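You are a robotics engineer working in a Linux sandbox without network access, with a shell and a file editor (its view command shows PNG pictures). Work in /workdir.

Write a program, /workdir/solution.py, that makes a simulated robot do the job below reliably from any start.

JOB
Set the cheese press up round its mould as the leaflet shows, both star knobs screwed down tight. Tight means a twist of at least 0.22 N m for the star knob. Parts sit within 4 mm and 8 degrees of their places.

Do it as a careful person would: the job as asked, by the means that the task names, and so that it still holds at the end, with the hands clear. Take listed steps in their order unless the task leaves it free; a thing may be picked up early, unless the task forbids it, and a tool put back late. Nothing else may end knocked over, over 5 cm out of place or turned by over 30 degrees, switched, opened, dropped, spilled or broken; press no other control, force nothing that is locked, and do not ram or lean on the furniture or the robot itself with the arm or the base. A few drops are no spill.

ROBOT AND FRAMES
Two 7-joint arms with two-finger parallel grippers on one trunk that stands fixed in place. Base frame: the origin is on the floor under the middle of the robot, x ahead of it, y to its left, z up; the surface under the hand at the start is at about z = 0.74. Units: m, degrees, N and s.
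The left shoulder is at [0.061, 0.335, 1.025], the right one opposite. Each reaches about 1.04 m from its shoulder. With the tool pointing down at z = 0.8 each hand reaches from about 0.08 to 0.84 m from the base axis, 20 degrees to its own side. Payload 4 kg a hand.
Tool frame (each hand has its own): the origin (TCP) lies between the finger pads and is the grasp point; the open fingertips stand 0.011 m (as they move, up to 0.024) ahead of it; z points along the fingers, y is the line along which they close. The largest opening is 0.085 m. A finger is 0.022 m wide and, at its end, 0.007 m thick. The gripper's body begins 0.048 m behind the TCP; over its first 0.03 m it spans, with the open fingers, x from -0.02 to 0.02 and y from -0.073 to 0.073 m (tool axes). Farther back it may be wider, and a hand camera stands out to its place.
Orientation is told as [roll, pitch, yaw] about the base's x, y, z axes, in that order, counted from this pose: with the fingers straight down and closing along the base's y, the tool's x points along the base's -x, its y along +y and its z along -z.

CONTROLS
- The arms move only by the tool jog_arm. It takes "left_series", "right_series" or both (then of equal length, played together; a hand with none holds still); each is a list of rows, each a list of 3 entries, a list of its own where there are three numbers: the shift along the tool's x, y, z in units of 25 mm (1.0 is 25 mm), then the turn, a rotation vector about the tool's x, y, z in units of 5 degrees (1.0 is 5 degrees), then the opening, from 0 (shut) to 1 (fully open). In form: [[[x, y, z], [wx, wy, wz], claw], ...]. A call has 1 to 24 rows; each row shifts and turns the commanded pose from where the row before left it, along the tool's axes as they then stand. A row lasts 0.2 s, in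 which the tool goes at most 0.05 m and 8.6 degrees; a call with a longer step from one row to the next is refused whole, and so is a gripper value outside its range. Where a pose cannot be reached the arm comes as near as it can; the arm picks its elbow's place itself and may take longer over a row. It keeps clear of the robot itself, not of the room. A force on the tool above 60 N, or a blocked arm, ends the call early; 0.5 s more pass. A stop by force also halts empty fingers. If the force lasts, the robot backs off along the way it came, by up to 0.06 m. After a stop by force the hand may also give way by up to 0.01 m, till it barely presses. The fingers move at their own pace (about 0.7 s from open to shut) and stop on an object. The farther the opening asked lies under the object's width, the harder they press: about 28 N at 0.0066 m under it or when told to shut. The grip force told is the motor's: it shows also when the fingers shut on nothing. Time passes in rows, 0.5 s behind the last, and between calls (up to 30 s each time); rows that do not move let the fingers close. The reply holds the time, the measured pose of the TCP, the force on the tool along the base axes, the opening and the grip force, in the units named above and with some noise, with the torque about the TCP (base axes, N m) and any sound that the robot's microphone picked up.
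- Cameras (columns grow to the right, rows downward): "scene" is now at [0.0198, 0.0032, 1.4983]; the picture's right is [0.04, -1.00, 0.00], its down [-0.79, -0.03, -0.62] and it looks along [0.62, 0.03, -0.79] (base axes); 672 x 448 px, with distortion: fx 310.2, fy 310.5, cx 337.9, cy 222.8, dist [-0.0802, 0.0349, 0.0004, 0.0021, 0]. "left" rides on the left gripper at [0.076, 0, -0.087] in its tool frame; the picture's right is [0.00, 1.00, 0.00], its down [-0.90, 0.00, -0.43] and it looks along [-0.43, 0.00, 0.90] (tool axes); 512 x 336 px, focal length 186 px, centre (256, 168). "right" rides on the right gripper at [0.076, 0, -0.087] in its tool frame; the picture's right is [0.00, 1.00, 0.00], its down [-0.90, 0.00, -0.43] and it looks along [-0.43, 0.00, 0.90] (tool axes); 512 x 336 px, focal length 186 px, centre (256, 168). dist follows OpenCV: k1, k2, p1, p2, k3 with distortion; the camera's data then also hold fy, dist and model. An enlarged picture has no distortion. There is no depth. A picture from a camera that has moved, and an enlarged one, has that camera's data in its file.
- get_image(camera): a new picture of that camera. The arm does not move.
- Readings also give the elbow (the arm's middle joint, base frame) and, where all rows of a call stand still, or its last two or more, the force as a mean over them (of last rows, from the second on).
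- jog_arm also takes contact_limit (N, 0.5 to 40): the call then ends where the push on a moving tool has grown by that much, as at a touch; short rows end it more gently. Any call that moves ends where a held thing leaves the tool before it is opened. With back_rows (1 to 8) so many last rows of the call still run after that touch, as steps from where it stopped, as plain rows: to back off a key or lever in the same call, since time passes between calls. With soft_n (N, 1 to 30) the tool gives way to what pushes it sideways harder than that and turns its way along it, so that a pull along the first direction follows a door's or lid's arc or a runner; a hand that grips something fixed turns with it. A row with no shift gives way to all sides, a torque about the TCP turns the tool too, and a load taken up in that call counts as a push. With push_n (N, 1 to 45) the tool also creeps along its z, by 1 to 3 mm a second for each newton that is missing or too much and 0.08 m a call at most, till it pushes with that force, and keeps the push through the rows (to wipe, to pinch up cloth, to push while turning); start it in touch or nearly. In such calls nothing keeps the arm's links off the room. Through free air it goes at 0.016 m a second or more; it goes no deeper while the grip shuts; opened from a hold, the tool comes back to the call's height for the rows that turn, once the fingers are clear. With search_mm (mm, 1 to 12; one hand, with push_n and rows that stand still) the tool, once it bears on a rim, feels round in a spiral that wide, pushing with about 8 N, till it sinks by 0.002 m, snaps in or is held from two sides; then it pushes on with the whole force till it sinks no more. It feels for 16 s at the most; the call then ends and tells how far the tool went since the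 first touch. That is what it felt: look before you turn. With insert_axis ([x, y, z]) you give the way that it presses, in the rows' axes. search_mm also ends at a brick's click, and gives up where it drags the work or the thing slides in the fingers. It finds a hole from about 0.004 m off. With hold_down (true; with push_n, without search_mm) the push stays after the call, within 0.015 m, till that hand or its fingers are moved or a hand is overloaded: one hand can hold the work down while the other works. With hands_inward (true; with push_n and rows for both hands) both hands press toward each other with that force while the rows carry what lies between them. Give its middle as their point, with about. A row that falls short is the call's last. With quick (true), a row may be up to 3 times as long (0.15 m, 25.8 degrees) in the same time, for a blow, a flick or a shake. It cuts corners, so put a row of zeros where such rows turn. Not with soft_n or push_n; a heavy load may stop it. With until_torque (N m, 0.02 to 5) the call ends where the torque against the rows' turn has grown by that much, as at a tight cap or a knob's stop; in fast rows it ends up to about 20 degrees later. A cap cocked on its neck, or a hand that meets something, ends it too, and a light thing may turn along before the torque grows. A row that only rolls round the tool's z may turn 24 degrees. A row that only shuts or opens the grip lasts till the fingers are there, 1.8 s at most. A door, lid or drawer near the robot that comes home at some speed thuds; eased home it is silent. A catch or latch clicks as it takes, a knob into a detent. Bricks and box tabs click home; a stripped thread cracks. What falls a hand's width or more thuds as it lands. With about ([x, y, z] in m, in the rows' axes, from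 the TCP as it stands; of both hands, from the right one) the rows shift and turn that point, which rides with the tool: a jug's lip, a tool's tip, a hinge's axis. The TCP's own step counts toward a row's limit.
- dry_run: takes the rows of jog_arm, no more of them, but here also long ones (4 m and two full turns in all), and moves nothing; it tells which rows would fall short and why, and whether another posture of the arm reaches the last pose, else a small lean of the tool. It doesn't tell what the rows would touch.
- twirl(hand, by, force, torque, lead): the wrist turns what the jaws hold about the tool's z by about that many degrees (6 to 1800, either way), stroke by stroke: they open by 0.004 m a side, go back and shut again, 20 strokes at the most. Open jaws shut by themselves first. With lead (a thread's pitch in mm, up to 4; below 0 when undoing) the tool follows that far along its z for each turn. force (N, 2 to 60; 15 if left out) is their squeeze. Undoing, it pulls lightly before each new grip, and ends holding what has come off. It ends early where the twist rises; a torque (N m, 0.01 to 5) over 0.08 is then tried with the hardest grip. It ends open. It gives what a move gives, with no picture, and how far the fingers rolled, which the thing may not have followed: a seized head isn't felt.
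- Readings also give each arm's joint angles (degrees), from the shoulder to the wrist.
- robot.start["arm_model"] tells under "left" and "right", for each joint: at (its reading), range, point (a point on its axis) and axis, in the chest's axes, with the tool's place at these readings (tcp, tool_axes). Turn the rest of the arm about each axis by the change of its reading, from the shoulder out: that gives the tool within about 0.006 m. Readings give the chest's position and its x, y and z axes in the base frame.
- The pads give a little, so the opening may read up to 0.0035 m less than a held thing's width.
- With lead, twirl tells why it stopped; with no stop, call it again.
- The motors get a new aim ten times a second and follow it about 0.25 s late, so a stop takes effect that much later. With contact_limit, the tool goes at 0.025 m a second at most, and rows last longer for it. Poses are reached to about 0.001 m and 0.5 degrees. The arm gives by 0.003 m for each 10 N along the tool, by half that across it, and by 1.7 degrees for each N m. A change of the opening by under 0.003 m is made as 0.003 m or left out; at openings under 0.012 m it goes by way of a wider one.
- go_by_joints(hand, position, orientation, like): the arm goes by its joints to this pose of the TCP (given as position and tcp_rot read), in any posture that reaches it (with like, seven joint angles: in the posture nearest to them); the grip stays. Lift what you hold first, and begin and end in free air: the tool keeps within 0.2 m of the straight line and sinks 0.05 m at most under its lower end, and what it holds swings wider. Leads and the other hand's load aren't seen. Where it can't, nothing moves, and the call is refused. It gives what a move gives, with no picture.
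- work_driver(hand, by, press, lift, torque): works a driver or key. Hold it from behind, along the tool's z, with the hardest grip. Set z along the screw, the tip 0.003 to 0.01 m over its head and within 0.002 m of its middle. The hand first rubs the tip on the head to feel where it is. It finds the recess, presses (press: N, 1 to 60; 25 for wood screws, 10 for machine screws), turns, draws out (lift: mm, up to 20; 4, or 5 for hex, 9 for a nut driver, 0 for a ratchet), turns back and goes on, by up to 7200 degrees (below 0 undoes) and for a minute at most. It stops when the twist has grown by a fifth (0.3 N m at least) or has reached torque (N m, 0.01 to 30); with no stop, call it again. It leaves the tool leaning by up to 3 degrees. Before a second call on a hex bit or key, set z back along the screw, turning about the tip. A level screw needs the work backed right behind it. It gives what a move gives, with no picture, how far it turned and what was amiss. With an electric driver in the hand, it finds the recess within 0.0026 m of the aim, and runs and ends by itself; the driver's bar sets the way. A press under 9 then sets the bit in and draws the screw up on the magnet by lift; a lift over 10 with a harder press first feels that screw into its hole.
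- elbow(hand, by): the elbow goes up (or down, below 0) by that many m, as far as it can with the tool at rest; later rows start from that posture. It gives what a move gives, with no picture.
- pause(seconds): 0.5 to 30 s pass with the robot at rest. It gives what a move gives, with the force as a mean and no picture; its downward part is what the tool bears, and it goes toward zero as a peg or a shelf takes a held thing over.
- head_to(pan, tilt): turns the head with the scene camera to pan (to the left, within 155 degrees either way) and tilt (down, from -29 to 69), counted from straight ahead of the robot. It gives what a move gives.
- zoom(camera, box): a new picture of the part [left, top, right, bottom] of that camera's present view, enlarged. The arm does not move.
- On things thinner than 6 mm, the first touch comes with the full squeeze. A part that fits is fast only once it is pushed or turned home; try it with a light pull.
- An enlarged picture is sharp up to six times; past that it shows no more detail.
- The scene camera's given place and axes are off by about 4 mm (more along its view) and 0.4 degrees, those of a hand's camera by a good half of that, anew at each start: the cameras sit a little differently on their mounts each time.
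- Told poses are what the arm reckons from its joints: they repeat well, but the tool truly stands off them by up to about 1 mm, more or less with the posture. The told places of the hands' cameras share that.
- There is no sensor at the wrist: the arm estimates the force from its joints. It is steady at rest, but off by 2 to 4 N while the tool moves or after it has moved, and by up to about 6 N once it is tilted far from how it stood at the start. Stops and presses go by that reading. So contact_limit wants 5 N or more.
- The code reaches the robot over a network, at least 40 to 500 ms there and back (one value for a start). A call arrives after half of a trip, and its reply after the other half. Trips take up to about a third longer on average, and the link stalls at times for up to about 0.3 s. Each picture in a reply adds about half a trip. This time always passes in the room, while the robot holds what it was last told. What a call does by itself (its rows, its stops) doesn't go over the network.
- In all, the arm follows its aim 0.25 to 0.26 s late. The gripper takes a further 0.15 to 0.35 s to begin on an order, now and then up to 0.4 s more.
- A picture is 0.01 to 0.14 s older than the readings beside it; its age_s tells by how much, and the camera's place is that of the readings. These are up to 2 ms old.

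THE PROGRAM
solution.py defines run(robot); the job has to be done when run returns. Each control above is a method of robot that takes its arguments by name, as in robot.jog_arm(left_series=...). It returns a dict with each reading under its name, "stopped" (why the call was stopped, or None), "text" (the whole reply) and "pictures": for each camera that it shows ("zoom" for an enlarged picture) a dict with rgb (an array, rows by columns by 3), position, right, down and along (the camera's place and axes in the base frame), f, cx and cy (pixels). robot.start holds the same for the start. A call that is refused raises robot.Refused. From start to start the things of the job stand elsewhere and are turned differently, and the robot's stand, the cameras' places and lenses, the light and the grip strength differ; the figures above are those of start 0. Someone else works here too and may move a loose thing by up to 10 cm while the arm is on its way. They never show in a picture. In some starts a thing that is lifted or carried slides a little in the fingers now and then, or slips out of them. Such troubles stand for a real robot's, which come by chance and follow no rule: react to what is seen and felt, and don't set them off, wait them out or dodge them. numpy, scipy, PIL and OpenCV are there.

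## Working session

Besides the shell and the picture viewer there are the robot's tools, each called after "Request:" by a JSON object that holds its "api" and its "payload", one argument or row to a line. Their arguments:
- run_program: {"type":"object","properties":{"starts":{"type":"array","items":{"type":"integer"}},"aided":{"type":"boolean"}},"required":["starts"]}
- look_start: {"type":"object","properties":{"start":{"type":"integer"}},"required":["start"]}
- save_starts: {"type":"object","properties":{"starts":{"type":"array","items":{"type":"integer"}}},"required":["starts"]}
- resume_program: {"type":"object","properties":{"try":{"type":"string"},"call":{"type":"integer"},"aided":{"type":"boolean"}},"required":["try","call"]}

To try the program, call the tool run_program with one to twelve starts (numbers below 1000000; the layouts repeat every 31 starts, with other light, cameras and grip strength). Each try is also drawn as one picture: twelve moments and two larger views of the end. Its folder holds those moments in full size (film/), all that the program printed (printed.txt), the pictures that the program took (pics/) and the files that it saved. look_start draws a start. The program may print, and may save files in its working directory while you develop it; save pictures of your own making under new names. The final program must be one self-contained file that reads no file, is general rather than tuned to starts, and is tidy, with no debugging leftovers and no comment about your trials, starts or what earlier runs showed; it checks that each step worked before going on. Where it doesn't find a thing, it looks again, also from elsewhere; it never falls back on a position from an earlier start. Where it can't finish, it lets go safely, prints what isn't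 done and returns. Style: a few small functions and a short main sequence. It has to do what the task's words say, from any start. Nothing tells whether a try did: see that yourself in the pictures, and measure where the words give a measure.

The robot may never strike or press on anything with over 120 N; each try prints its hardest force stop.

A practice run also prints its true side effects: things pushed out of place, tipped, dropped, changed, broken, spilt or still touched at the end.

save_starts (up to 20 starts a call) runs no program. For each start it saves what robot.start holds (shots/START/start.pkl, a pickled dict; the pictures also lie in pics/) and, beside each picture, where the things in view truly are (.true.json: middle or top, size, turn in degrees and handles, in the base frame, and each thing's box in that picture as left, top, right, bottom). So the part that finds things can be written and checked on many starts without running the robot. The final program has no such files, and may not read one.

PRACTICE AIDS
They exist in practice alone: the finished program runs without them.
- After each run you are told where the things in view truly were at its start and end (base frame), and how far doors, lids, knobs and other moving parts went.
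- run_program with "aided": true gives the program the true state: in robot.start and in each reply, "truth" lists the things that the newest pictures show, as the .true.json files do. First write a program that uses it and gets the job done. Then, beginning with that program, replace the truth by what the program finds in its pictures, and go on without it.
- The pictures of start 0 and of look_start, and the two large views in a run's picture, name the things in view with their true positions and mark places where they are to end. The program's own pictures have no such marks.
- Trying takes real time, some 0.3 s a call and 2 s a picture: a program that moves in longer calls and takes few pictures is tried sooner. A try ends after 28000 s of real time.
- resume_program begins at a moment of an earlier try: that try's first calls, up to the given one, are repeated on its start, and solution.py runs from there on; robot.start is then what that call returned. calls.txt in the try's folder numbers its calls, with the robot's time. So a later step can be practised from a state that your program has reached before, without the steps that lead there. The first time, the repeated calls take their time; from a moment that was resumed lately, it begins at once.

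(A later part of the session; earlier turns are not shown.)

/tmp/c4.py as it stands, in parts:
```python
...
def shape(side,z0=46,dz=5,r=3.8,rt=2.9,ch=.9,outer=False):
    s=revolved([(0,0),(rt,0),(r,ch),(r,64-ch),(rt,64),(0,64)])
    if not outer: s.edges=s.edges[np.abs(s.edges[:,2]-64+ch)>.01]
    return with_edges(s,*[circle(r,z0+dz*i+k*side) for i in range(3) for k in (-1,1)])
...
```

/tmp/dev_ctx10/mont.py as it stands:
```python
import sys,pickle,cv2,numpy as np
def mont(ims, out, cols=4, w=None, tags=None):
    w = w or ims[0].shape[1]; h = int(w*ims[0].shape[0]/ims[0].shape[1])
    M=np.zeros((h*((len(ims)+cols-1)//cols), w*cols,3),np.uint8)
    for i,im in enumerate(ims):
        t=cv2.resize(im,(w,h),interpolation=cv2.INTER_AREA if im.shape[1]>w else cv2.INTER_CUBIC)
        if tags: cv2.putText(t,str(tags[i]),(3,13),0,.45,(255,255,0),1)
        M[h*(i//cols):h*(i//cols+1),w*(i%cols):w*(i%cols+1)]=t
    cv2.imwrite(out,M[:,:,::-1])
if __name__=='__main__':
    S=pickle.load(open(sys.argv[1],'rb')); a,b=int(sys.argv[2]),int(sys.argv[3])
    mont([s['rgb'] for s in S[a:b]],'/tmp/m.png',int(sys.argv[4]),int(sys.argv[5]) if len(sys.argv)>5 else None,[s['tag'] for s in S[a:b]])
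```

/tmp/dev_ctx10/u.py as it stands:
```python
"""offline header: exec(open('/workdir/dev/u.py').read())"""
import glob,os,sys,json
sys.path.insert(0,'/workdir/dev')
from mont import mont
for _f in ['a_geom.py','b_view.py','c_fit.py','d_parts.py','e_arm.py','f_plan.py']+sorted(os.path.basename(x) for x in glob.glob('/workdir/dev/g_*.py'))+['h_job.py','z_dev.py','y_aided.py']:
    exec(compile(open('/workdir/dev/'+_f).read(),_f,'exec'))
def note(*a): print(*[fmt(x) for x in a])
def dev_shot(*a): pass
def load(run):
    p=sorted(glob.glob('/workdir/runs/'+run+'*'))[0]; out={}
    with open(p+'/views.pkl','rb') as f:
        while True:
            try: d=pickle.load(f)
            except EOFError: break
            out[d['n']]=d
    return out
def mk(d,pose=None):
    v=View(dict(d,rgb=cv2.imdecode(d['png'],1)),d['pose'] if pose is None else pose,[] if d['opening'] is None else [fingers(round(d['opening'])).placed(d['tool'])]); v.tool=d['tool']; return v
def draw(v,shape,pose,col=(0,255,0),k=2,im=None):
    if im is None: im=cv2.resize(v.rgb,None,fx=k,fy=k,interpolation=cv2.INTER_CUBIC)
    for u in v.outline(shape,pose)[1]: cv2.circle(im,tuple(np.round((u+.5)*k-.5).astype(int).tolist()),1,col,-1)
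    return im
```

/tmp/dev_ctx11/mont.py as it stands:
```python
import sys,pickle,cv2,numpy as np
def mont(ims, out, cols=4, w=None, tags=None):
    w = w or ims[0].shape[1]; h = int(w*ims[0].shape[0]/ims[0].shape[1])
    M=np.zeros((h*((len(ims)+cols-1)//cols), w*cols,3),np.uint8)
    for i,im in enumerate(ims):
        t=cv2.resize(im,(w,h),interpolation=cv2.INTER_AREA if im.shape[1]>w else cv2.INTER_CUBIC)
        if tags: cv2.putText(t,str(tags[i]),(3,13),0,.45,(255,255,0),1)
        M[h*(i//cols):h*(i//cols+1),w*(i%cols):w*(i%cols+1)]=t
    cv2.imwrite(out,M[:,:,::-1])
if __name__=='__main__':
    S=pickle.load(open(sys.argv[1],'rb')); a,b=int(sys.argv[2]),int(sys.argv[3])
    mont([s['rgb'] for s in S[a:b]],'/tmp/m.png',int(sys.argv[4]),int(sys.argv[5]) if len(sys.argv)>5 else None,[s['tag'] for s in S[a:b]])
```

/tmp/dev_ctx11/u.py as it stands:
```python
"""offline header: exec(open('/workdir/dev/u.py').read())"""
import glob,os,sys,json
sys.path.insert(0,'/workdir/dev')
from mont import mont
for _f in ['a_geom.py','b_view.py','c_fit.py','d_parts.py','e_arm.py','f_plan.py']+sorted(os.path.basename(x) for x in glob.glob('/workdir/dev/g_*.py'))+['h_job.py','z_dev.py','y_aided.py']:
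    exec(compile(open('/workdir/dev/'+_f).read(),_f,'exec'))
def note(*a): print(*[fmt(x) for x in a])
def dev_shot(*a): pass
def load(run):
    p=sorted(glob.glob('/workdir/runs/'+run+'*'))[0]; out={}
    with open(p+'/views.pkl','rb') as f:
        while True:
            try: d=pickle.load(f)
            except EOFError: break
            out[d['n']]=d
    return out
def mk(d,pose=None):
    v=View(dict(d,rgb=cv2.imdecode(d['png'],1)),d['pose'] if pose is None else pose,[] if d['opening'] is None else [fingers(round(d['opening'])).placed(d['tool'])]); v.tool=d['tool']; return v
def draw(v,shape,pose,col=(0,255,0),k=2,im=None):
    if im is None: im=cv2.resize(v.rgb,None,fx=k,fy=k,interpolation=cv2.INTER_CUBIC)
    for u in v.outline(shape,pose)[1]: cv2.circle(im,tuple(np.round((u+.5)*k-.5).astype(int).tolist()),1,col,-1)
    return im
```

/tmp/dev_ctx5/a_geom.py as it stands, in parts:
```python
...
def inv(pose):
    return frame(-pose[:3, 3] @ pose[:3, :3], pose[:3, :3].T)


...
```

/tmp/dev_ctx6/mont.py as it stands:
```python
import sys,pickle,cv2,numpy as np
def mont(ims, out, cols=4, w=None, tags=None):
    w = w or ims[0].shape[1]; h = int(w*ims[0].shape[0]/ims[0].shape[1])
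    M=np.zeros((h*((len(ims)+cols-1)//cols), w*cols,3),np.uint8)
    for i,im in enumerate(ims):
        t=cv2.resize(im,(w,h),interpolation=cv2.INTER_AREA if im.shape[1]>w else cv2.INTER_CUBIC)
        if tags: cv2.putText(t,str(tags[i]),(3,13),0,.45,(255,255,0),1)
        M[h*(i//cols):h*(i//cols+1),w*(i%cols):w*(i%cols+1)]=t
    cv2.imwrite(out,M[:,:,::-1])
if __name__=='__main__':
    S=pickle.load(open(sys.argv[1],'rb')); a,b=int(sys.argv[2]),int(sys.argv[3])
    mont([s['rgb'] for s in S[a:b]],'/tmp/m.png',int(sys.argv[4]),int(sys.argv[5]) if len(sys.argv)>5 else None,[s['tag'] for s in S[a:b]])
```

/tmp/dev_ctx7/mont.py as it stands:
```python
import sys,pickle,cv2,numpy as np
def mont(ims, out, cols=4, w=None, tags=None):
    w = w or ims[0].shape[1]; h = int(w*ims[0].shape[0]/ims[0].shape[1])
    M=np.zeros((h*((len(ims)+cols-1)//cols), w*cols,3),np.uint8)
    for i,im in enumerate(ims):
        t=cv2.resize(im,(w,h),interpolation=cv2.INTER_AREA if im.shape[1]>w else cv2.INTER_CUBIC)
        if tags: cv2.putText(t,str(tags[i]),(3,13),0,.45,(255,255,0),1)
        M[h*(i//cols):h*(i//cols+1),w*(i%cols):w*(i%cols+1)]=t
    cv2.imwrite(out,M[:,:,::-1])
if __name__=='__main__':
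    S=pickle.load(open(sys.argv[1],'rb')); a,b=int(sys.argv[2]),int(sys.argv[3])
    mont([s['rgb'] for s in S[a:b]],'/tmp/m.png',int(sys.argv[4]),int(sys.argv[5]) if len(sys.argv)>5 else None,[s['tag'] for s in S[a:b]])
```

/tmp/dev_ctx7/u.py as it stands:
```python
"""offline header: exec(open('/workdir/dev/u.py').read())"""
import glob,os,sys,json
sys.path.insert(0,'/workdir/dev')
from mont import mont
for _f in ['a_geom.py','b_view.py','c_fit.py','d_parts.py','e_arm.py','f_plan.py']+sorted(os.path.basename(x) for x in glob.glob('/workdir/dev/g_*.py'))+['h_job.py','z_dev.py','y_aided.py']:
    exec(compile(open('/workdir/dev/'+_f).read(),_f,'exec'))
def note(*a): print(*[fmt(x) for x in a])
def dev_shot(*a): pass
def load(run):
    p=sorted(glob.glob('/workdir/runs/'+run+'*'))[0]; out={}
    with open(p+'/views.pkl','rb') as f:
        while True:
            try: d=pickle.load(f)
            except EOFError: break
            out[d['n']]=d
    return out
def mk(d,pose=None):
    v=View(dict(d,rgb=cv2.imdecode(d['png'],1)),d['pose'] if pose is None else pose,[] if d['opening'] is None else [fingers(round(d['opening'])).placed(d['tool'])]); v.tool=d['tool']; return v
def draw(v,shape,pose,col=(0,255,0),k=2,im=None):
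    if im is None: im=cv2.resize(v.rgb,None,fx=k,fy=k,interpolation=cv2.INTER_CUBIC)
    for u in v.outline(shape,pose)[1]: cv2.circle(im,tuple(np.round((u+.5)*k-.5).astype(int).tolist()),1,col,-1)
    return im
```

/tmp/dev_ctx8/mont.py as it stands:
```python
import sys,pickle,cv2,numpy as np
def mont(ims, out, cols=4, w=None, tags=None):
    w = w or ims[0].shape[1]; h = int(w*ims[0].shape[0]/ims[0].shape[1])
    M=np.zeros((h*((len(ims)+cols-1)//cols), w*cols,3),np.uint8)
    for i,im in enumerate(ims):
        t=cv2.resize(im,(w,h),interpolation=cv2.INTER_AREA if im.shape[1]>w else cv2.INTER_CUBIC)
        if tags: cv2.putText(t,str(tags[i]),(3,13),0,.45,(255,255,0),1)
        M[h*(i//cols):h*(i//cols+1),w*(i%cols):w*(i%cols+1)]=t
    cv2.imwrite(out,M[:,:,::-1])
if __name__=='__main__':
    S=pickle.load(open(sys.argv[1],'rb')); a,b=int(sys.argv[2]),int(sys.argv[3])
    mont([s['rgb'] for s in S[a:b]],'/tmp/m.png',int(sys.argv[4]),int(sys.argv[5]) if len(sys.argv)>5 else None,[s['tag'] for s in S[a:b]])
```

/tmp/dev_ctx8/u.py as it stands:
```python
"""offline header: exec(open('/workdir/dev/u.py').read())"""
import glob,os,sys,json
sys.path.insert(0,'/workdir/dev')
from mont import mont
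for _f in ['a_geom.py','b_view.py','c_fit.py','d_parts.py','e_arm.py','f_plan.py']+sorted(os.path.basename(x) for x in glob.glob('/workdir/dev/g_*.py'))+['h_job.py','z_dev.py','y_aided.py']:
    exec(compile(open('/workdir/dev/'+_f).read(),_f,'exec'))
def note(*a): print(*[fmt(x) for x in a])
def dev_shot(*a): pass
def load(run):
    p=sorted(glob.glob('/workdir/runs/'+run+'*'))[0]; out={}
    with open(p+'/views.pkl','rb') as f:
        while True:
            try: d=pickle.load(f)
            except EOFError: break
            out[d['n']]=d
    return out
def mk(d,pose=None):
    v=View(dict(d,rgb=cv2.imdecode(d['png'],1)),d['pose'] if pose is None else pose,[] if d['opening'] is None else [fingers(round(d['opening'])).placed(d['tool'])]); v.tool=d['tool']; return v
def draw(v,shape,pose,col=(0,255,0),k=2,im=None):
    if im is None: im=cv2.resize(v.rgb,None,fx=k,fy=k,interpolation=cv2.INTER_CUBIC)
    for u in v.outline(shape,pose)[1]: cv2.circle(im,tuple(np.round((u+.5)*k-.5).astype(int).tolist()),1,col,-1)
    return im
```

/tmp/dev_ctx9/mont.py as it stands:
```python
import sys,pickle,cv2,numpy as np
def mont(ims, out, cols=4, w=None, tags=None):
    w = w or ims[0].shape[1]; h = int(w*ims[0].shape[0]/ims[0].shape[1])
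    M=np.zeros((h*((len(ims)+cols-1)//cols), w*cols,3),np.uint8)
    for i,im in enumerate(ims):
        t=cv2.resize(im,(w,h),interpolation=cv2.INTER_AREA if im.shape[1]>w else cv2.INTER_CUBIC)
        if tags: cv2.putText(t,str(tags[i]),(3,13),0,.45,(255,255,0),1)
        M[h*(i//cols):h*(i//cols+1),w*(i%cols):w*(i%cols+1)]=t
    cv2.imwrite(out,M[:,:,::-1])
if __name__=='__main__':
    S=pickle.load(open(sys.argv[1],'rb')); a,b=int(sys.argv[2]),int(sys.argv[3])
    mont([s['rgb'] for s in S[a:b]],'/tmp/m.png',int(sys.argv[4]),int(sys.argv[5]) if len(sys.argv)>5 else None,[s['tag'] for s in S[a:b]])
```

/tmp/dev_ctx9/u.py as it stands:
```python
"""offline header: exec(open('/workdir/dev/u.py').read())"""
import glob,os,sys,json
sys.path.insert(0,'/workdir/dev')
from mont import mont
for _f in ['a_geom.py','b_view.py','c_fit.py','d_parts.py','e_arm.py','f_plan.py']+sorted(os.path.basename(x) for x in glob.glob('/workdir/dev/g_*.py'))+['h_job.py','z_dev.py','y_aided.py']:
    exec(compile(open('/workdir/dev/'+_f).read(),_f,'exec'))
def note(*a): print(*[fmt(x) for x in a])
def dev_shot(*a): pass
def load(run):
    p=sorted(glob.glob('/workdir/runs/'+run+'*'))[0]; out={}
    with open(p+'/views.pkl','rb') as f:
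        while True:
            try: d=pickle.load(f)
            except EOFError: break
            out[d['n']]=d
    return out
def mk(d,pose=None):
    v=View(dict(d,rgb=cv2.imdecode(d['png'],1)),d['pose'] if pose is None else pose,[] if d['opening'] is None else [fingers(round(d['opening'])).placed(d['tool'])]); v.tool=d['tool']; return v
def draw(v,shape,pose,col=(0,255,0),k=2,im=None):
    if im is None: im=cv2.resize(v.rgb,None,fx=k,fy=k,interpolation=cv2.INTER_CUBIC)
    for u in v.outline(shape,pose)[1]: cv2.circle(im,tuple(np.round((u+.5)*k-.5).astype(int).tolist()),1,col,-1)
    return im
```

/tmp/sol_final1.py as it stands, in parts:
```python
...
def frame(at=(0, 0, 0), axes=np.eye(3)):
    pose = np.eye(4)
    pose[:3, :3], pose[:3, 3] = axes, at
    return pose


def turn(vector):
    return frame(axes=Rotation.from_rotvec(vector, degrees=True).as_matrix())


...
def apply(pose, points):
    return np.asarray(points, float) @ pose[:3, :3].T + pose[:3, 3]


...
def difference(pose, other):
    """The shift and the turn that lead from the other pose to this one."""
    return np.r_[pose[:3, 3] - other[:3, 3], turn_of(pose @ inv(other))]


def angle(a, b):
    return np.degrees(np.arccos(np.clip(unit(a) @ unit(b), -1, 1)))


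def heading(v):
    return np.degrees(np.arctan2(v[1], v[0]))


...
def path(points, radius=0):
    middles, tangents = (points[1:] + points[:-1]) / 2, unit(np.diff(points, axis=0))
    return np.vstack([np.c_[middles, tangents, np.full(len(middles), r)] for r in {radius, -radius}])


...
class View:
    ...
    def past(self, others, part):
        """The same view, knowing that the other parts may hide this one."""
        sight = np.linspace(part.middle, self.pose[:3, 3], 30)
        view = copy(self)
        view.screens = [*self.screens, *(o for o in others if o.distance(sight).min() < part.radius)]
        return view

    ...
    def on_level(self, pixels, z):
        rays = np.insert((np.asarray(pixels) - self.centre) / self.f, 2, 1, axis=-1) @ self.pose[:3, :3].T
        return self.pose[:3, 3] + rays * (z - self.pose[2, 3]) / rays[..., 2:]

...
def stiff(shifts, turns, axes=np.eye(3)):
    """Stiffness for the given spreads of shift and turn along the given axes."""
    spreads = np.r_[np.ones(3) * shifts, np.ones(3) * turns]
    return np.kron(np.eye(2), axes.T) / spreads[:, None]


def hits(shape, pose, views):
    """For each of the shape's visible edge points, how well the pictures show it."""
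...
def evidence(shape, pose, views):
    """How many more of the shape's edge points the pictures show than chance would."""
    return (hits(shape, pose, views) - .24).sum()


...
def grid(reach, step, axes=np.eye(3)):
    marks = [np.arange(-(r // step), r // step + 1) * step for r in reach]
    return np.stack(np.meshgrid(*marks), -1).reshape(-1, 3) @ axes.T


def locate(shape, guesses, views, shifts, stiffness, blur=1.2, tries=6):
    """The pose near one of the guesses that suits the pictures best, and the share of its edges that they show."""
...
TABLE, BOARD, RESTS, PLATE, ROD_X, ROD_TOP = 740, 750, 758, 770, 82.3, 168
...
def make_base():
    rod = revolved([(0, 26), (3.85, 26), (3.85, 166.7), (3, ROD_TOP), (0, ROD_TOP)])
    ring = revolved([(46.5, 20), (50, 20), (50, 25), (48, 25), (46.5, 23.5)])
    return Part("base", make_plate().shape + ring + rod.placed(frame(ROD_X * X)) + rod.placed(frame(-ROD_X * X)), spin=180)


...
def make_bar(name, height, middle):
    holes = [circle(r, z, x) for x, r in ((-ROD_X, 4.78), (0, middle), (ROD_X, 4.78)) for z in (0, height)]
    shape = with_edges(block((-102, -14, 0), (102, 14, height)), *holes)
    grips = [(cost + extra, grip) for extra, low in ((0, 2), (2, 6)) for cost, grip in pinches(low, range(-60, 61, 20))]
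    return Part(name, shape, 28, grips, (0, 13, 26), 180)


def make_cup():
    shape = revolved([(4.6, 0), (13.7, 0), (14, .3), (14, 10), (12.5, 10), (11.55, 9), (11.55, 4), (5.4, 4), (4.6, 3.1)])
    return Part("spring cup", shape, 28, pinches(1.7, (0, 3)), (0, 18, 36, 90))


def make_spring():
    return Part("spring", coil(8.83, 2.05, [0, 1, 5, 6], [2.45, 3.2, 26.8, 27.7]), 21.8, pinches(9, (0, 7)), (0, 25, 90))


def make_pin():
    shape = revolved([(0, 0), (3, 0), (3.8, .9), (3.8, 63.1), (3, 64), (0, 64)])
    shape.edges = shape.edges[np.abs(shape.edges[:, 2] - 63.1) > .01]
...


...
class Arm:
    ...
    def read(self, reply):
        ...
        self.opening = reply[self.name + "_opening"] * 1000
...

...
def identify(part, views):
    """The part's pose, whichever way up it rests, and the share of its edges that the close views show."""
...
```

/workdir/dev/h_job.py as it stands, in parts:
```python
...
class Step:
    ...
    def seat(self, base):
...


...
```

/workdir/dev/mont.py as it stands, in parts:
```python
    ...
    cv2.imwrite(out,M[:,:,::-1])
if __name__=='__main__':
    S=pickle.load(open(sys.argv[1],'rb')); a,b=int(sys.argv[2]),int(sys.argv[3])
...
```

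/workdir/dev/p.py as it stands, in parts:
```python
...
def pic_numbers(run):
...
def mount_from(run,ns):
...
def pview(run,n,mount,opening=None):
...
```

```bash
cd /workdir && cat > /tmp/k238.py <<'E'
exec(open('/workdir/dev/u.py').read()); exec(open('/workdir/dev/p.py').read())
R='038_start238'; ns=pic_numbers(R)
ml,s=mount_from(R,ns[:2]); mr,s2=mount_from(R,ns[2:4]); print(s,s2)
base=make_base(); base.pose=frame((735,-10,750))@turn(90*Z)
def fb(ns,op,m):
    vs=[pview(R,n,m,op) for n in ns]
    p,s=locate(base.shape,[base.pose@turn(b*Z) for b in (0,-3,3)],vs,grid((8,8,0),1),stiff((5,5,.02),(.01,.01,1)),tries=4); print('base',ns,s,p[:3,3],heading(p[:3,0])); base.pose=p
fb((388,392),21,mr)
k=make_pin(); k.pose=frame(apply(base.pose,100.5*Z)); vs=[pview(R,n,mr,21) for n in (387,391)]
pose,score=identify(k,vs); print('pin',score,pose[:3,3]-k.pose[:3,3],angle(pose[:3,2],Z),apply(pose,64*Z)-apply(k.pose,64*Z))
b=make_bar('pale',14,4.37); vs=[pview(R,n,mr,21) for n in (388,392)]
pose,score=locate(b.shape,[base.pose@frame(96.5*Z)@turn(t*Y) for t in (0,-3,3,-5,5)],vs,grid((1,1,3),1),stiff(1,(3,3,1))); print('pale',score,difference(pose,base.pose@frame(96.5*Z)))
d=make_bar('dark',12,5)
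for g in ((405,406,407),(413,414,415)):
    vs=[pview(R,n,mr,28) for n in g]; T=vs[0].tool
    g0=frame((T[0,3],T[1,3],T[2,3]-20))@turn(90*Z)
    pose,score=locate(d.shape,[g0@turn(t*Y) for t in range(-20,21,2)],vs,grid((1,70,14),1.5),stiff(5,5),1.2,10)
    print(g,'tool',T[:3,3],T[:3,2],'bar',round(score,2),pose[:3,3],'pitch',90-angle(pose[:3,0],Z),heading(pose[:3,0]),'hold',(inv(T)@pose)[:3,3])
E
OMP_NUM_THREADS=1 python3 /tmp/k238.py | grep -v ends
```

```text
0.9189442537313343 0.9066253149055039
base (388, 392) 0.21863867273512214 [738.07 -10.04 750.  ] 86.70676120677675
pin 0.5994622085252206 [-5.48 -0.54  0.28] 0.2381814693458355 [-5.52 -0.8   0.28]
pale 0.18644385684613052 [-0.04 -0.54  0.1   0.83 -0.35  0.27]
(405, 406, 407) tool [697.65 -19.39 972.91] [ 0.    0.71 -0.7 ] bar 0.71 [697.66 -10.36 946.56] pitch 0.41857197482791264 90.00805003715732 hold [12.41 -0.05 24.94]
(413, 414, 415) tool [698.75 -19.15 971.48] [ 0.    0.71 -0.71] bar 0.73 [698.89  -9.94 945.02] pitch 2.713497487692621 89.87269975545341 hold [12.19 -0.11 25.22]
```

```bash
cd /workdir && nproc
cat > /tmp/sp.py <<'E'
exec(open('/workdir/dev/u.py').read())
def note(*a): pass
from multiprocessing import Pool
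def one(run):
    V=load(run); out=[]; ns=sorted(V); i=0
    groups=[]
    while i<len(ns):
        d=V[ns[i]]; g=[d]
        while i+1<len(ns) and V[ns[i+1]]['tag']==d['tag'] and np.allclose(V[ns[i+1]]['fits'][0],d['fits'][0]): i+=1; g.append(V[ns[i]])
        groups.append(g); i+=1
    for gi,g in enumerate(groups):
        tag=g[0]['tag']
        if tag not in('see spring','see spring cup') or g[0]['fits'][0][2,3]<840 or gi+1>=len(groups) or groups[gi+1][0]['tag']!='base': continue
        base=make_base(); base.pose=groups[gi+1][0]['fits'][0]
        free=g[0]['fits'][0]; x=ROD_X*np.sign((inv(base.pose)@free)[0,3])
        cup=make_cup(); cup.pose=base.pose@frame((x,0,110.5)); pale=make_bar('pale',14,4.37); pale.pose=base.pose@frame(96.5*Z)
        k=make_spring(); seat=k.pose=base.pose@frame((x,0,114.5))
        vs=[mk(d).past([base,cup,pale],k) for d in g]
        if tag=='see spring cup': free,fs=identify(k,vs)
        else: fs=hits(k.shape,free,vs).mean()
        guesses=[seat@turn(t*Y)@turn(s*Z) for t in (0,-5,5) for s in range(0,360,30)]
        p,s=locate(k.shape,guesses,vs,grid((1.6,1.6,8),.8),stiff((.3,.3,3),(.5,.5,10)),.8)
        mid=lambda q:(inv(seat)@q@frame(15.05*Z))[:3,3]-15.05*Z
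        t=lambda q:min(angle(q[:3,2],Z),angle(q[:3,2],-Z))
        out.append((run,tag,len(g),fs,evidence(k.shape,free,vs),np.hypot(*mid(free)[:2]),mid(free)[2],t(free),s,evidence(k.shape,p,vs),np.hypot(*mid(p)[:2]),mid(p)[2],t(p)))
    return out
if __name__=='__main__':
    runs=[os.path.basename(d) for d in sorted(glob.glob('/workdir/runs/03[67]_*'))]
    with Pool(os.cpu_count()) as P: R=sum(P.map(one,runs),[])
    pickle.dump(R,open('/tmp/sp.pkl','wb'))
    for tag in ('see spring','see spring cup'):
        A=np.array([r[3:] for r in R if r[1]==tag]); print(tag,len(A))
        for j,n in enumerate('score evid lat z tilt | score evid lat z tilt'.replace('| ','').split()): print('  ',('free','seat')[j//5],n,np.percentile(A[:,j],[0,5,25,50,75,95,100]).round(2))
    for r in R:
        if r[1]=='see spring' and (r[5]>3.5 or r[7]>5 or r[8]<.36): print(r[0],r[2],np.round(r[3:],2))
E
time OMP_NUM_THREADS=1 python3 /tmp/sp.py
```

```text
2
see spring 49
   free score [0.4  0.41 0.45 0.47 0.5  0.54 0.57]
   free evid [29.41 39.16 45.13 51.22 57.73 66.56 73.85]
   free lat [0.12 0.46 0.89 1.3  2.38 3.46 4.22]
   free z [-8.66 -5.28 -2.83 -0.37  1.48  2.53  3.63]
   free tilt [ 0.05  0.22  0.98  1.48  2.65  3.75 24.24]
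   seat score [0.38 0.4  0.43 0.45 0.48 0.55 0.57]
   seat evid [30.76 34.28 40.06 47.61 53.3  67.75 78.07]
   seat lat [0.17 0.2  0.83 1.22 1.74 2.45 3.  ]
   seat z [-5.55 -5.29 -3.22 -0.66  0.67  2.    2.33]
   seat tilt [0.01 0.07 0.24 0.39 4.9  5.21 5.49]
see spring cup 48
   free score [0.22 0.23 0.25 0.28 0.31 0.33 0.34]
   free evid [-2.51 -1.29  1.99  6.23  9.87 13.   16.66]
   free lat [ 0.13  1.4   2.61  3.58  4.16  5.65 13.95]
   free z [-18.12 -17.75 -16.71 -15.44 -13.83  -8.11   7.35]
   free tilt [ 0.51  0.67  3.04  6.44 24.06 31.13 32.15]
   seat score [0.09 0.13 0.16 0.17 0.19 0.21 0.24]
   seat evid [-27.34 -18.99 -13.97 -12.1   -8.74  -4.55  -0.54]
   seat lat [0.99 1.6  2.24 3.02 3.3  3.57 3.61]
   seat z [-8.68 -8.61 -7.94 -7.51 -7.19 -6.44 -6.35]
   seat tilt [0.05 4.79 4.92 5.01 5.1  5.22 5.25]
037_start189 2 [ 0.43 39.72  3.89 -5.   24.24  0.51 50.45  1.91 -5.34  5.02]
037_start189 3 [ 0.4  47.    4.22 -6.36  2.38  0.39 42.24  3.   -5.21  4.99]
real	3m22.493s
user	6m33.756s
sys	0m1.690s
```

```bash
cd /workdir/runs && python3 - <<'E'
import glob,re,numpy as np
rows={}
for d in sorted(glob.glob('03[1267]_*')):
    L=[l.split('] ',1)[-1].strip() for l in open(d+'/log.txt')]
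    for i,l in enumerate(L):
        m=re.match(r'inspect ([a-z ]+) (\d\.\d\d) (\d)',l)
        if m and L[i-1].startswith('ends'):
            ev=max(e[2] for e in eval(L[i-1][5:])); 
            bad=any('TROUBLE' in x and 'expected' in x for x in L[i+1:i+4])
            rows.setdefault(m.group(1),[]).append((float(m.group(2)),ev,bad,int(m.group(3)),d[:3]+d[9:]))
for k,v in rows.items():
    ok=sorted([r for r in v if not r[2]],key=lambda r:r[1]); no=sorted([r for r in v if r[2]],key=lambda r:-r[1])
    print(k,len(ok),'lowest accepted',[(r[0],r[1],r[3],r[4]) for r in ok[:4]],'| rejected',len(no),[(r[0],r[1]) for r in no[:4]])
E
grep -H "placed pale" 03[167]_*/log.txt | awk '$NF>2.5' | cut -c1-120
```

```text
tray 104 lowest accepted [(0.48, 252, 2, '032155'), (0.48, 252, 2, '032166'), (0.49, 262, 2, '03621'), (0.49, 267, 2, '032161')] | rejected 8 [(0.32, 19), (0.0, -2), (0.0, -2), (0.13, -76)]
mould 97 lowest accepted [(0.41, 99, 2, '037196'), (0.43, 103, 2, '032166'), (0.43, 105, 2, '031135'), (0.46, 122, 2, '03623')] | rejected 18 [(0.18, -23), (0.17, -24), (0.15, -28), (0.16, -29)]
follower 92 lowest accepted [(0.4, 106, 2, '037190'), (0.41, 109, 2, '031128'), (0.41, 109, 2, '03614'), (0.41, 110, 2, '032165')] | rejected 10 [(0.15, -64), (0.16, -65), (0.15, -68), (0.15, -70)]
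pusher block 89 lowest accepted [(0.43, 59, 2, '03621'), (0.45, 68, 2, '031132'), (0.47, 72, 2, '037195'), (0.47, 74, 2, '03612')] | rejected 0 []
pale bar 88 lowest accepted [(0.37, 44, 2, '032165'), (0.43, 83, 2, '032165'), (0.62, 117, 2, '031133'), (0.59, 120, 2, '03619')] | rejected 5 [(0.31, 29), (0.28, 15), (0.26, 14), (0.24, -1)]
spring cup 171 lowest accepted [(0.4, 84, 2, '032166'), (0.5, 107, 2, '03622'), (0.58, 118, 2, '037190'), (0.55, 119, 2, '032161')] | rejected 3 [(0.32, 41), (0.23, -9), (0.01, -65)]
spring 176 lowest accepted [(0.35, 11, 4, '032155'), (0.41, 31, 2, '031133'), (0.42, 36, 2, '031126'), (0.44, 36, 2, '031129')] | rejected 10 [(0.32, 38), (0.31, 33), (0.26, 1), (0.19, -1)]
pin 90 lowest accepted [(0.54, 93, 2, '03614'), (0.54, 98, 2, '032166'), (0.5, 99, 2, '03617'), (0.55, 100, 2, '03623')] | rejected 0 []
dark bar 88 lowest accepted [(0.53, 92, 2, '032164'), (0.54, 99, 2, '03614'), (0.58, 110, 2, '03623'), (0.56, 113, 2, '032166')] | rejected 0 []
knob 188 lowest accepted [(0.34, 52, 3, '032161'), (0.39, 96, 3, '031129'), (0.45, 101, 2, '037192'), (0.5, 124, 2, '032161')] | rejected 1 [(0.04, -89)]
036_start18/log.txt:[358 r807 c125] placed pale bar [2.28 0.87 0.57] 7.96
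```

```bash
cd /workdir && python3 - <<'E'
import json,glob,numpy as np,sys,cv2
sys.path.insert(0,'dev')
from mont import mont
for run,lo,hi in (('24',380,900),('30',300,800)):
    fs=sorted(glob.glob(f'/workdir/runs/038_start{run}/pics/*_zoom.json'),key=lambda f:int(f.split('/')[-1].split('_')[0]))
    out=[];prev=None
    for f in fs:
        j=json.load(open(f)); p=np.array(j['position'])*1000; n=int(f.split('/')[-1][:-10])
        if lo<n<hi and (prev is None or np.linalg.norm(p-prev)>3): out.append(f"{n}:"+('head' if p[2]>1400 else f"{p.round().astype(int).tolist()}"))
        prev=p
    print(run,' '.join(out[:62]).replace(', ',','))
E
```

```text
24 386:[652,-114,1103] 391:[623,34,1114] 396:[514,158,909] 398:[548,250,909] 400:[566,223,882] 406:[681,159,1031] 415:[660,159,1071] 418:[658,11,1086] 424:[581,-338,915] 427:[614,-430,915] 430:[544,-457,916] 439:[592,22,1068] 442:[556,-149,1048] 446:head 454:[614,-132,916] 457:[648,-224,916] 460:[564,-272,917] 464:[476,-130,818] 472:[593,23,1068] 476:[557,-149,1048] 479:[638,-186,1064] 484:[662,-37,1084] 489:[581,-85,1061] 493:[572,6,1061] 497:[556,-149,1047] 500:head 508:[612,-423,1155] 516:[607,-183,1156] 527:[596,389,1158] 534:[601,149,1158] 541:[649,57,975] 545:[529,-22,927] 547:[540,-25,935] 551:[594,-49,1070] 555:[589,85,1084] 559:head 567:[595,388,1158] 574:[602,149,1158] 584:[613,-423,1156] 592:[606,-183,1155] 600:[602,-168,897] 604:[547,-30,906] 609:[592,23,1067] 612:[558,-149,1047] 615:head 623:[579,112,927] 626:[613,204,927] 630:[529,252,926] 633:[592,120,907] 643:[596,309,925] 645:[628,216,926] 648:[544,168,925] 651:[624,361,824] 659:[688,-40,1092] 670:[662,-36,1083] 674:[664,-185,1070] 680:[699,144,1062] 689:[632,13,1032] 770:[746,111,1024] 778:[649,-31,1058] 786:[688,-173,1029] 878:[701,-23,1023]
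30 304:[560,24,1055] 308:[635,155,1058] 315:[663,-302,915] 317:[696,-392,915] 319:[698,-369,905] 326:[622,-111,1069] 329:[547,20,1068] 333:head 341:[666,-208,913] 344:[642,-348,913] 349:[571,-225,913] 352:[530,6,1060] 356:[624,-110,1069] 358:[635,-179,1058] 361:[584,-39,1060] 365:[714,-70,1062] 369:[624,-110,1069] 372:[548,21,1068] 377:head 385:[561,-420,1157] 392:[559,-180,1156] 401:[560,392,1158] 409:[561,152,1158] 420:[572,-244,915] 422:[606,-335,916] 425:[521,-384,915] 430:[477,-261,916] 433:[528,5,1060] 436:[624,-109,1069] 439:head 448:[561,-420,1157] 455:[561,-179,1155] 467:[560,391,1159] 475:[560,151,1158] 486:[560,-140,947] 491:[566,-291,938] 493:[675,-206,945] 496:[624,-110,1069] 500:[548,22,1068] 505:head 515:[667,-208,912] 518:[641,-349,913] 522:[570,-224,913] 525:[613,-407,817] 531:[626,-156,1094] 541:[559,-50,1053] 546:[635,-180,1059] 549:[637,-271,946] 551:[670,-180,947] 554:[616,-254,953] 561:[641,16,1058] 570:[591,39,1047] 573:[662,-84,1047] 576:[543,-64,978] 578:[543,34,978] 580:[486,39,921] 586:[606,39,1073] 595:[578,32,1114] 598:[649,-90,1114] 604:[684,277,917] 607:[717,370,918] 609:[718,364,902]
```

```bash
cd /workdir && python3 - <<'E'
import sys; sys.path.insert(0,'dev')
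from mont import mont
import cv2
A=[('24',n) for n in (430,454,460,464,479,489,541,545,600,604,623,630)]+[('30',n) for n in (319,341,344,349,358,420,422,425,515,522,525,531)]
mont([cv2.imread(f'runs/038_start{r}/pics/{n}_zoom.png')[:,:,::-1].copy() for r,n in A],'/tmp/m.png',6,270,[f'{r} {n}' for r,n in A])
E
```

```text
(no output)
```

View /tmp/m.png

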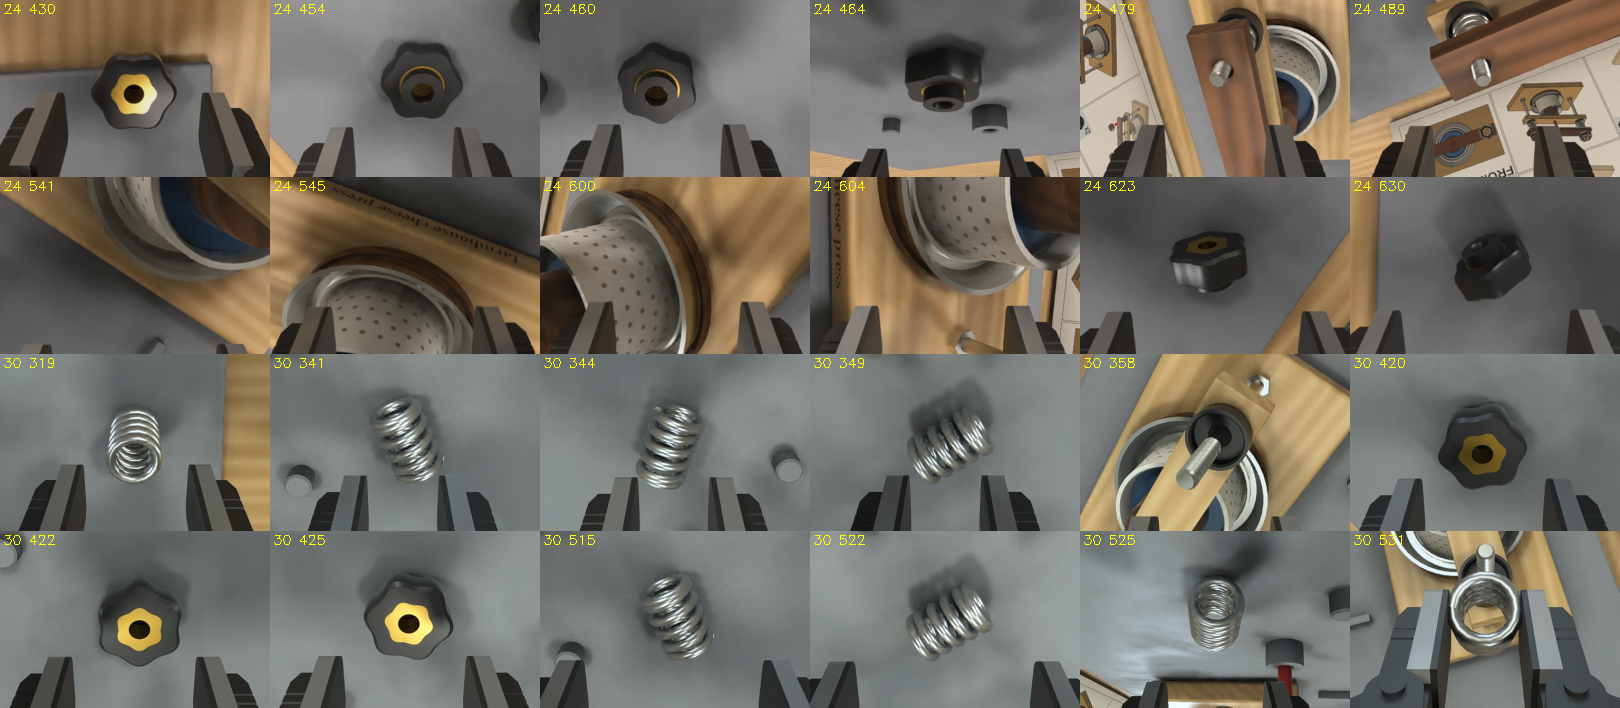

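```bash
cd /workdir && cat > /tmp/k30.py <<'E'
exec(open('/workdir/dev/u.py').read()); exec(open('/workdir/dev/p.py').read())
R='038_start30'; ns=pic_numbers(R)
mr,s2=mount_from(R,ns[2:4]); print(s2)
ims=[]
for group in [(341,344),(341,344,349),(515,518),(515,518,522)]:
    vs=[pview(R,n,mr,35 if group[0]<400 else 46) for n in group]
    c=np.mean([v.on_level(np.array(v.rgb.shape[1::-1])/2,761) for v in vs],0)
    for start in (frame(c-15*Z),frame(c-15*Z+(4,-3,0))@turn(17*Z)):
        k=make_spring(); k.pose=start
        pose,score=identify(k,vs); k.pose=pose
        print(group,round(score,2),'tilt',round(angle(pose[:3,2],Z),1),round(heading(pose[:3,2])),k.middle,round(evidence(k.shape,pose,vs)))
    if len(group)==3: ims+=[draw(v,k.shape,k.pose,k=3)[250:800,450:1100] for v in vs]
mont(ims,'/tmp/m.png',3,500)
E
OMP_NUM_THREADS=1 python3 /tmp/k30.py | grep -v ends
```

```text
0.9112390406876103
(341, 344) 0.34 tilt 89.5 -93 [ 629.71 -271.25  757.93] 34
(341, 344) 0.39 tilt 88.0 -98 [ 630.37 -270.91  761.8 ] 51
(341, 344, 349) 0.38 tilt 88.8 83 [ 629.97 -273.51  761.64] 64
(341, 344, 349) 0.39 tilt 88.2 -98 [ 630.24 -271.8   761.48] 73
(515, 518) 0.32 tilt 91.0 86 [ 629.91 -274.04  757.7 ] 25
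(515, 518) 0.4 tilt 89.6 82 [ 630.27 -273.48  761.35] 55
(515, 518, 522) 0.35 tilt 89.4 85 [ 629.88 -274.45  761.77] 54
(515, 518, 522) 0.39 tilt 90.7 82 [ 630.11 -273.57  760.64] 73
```

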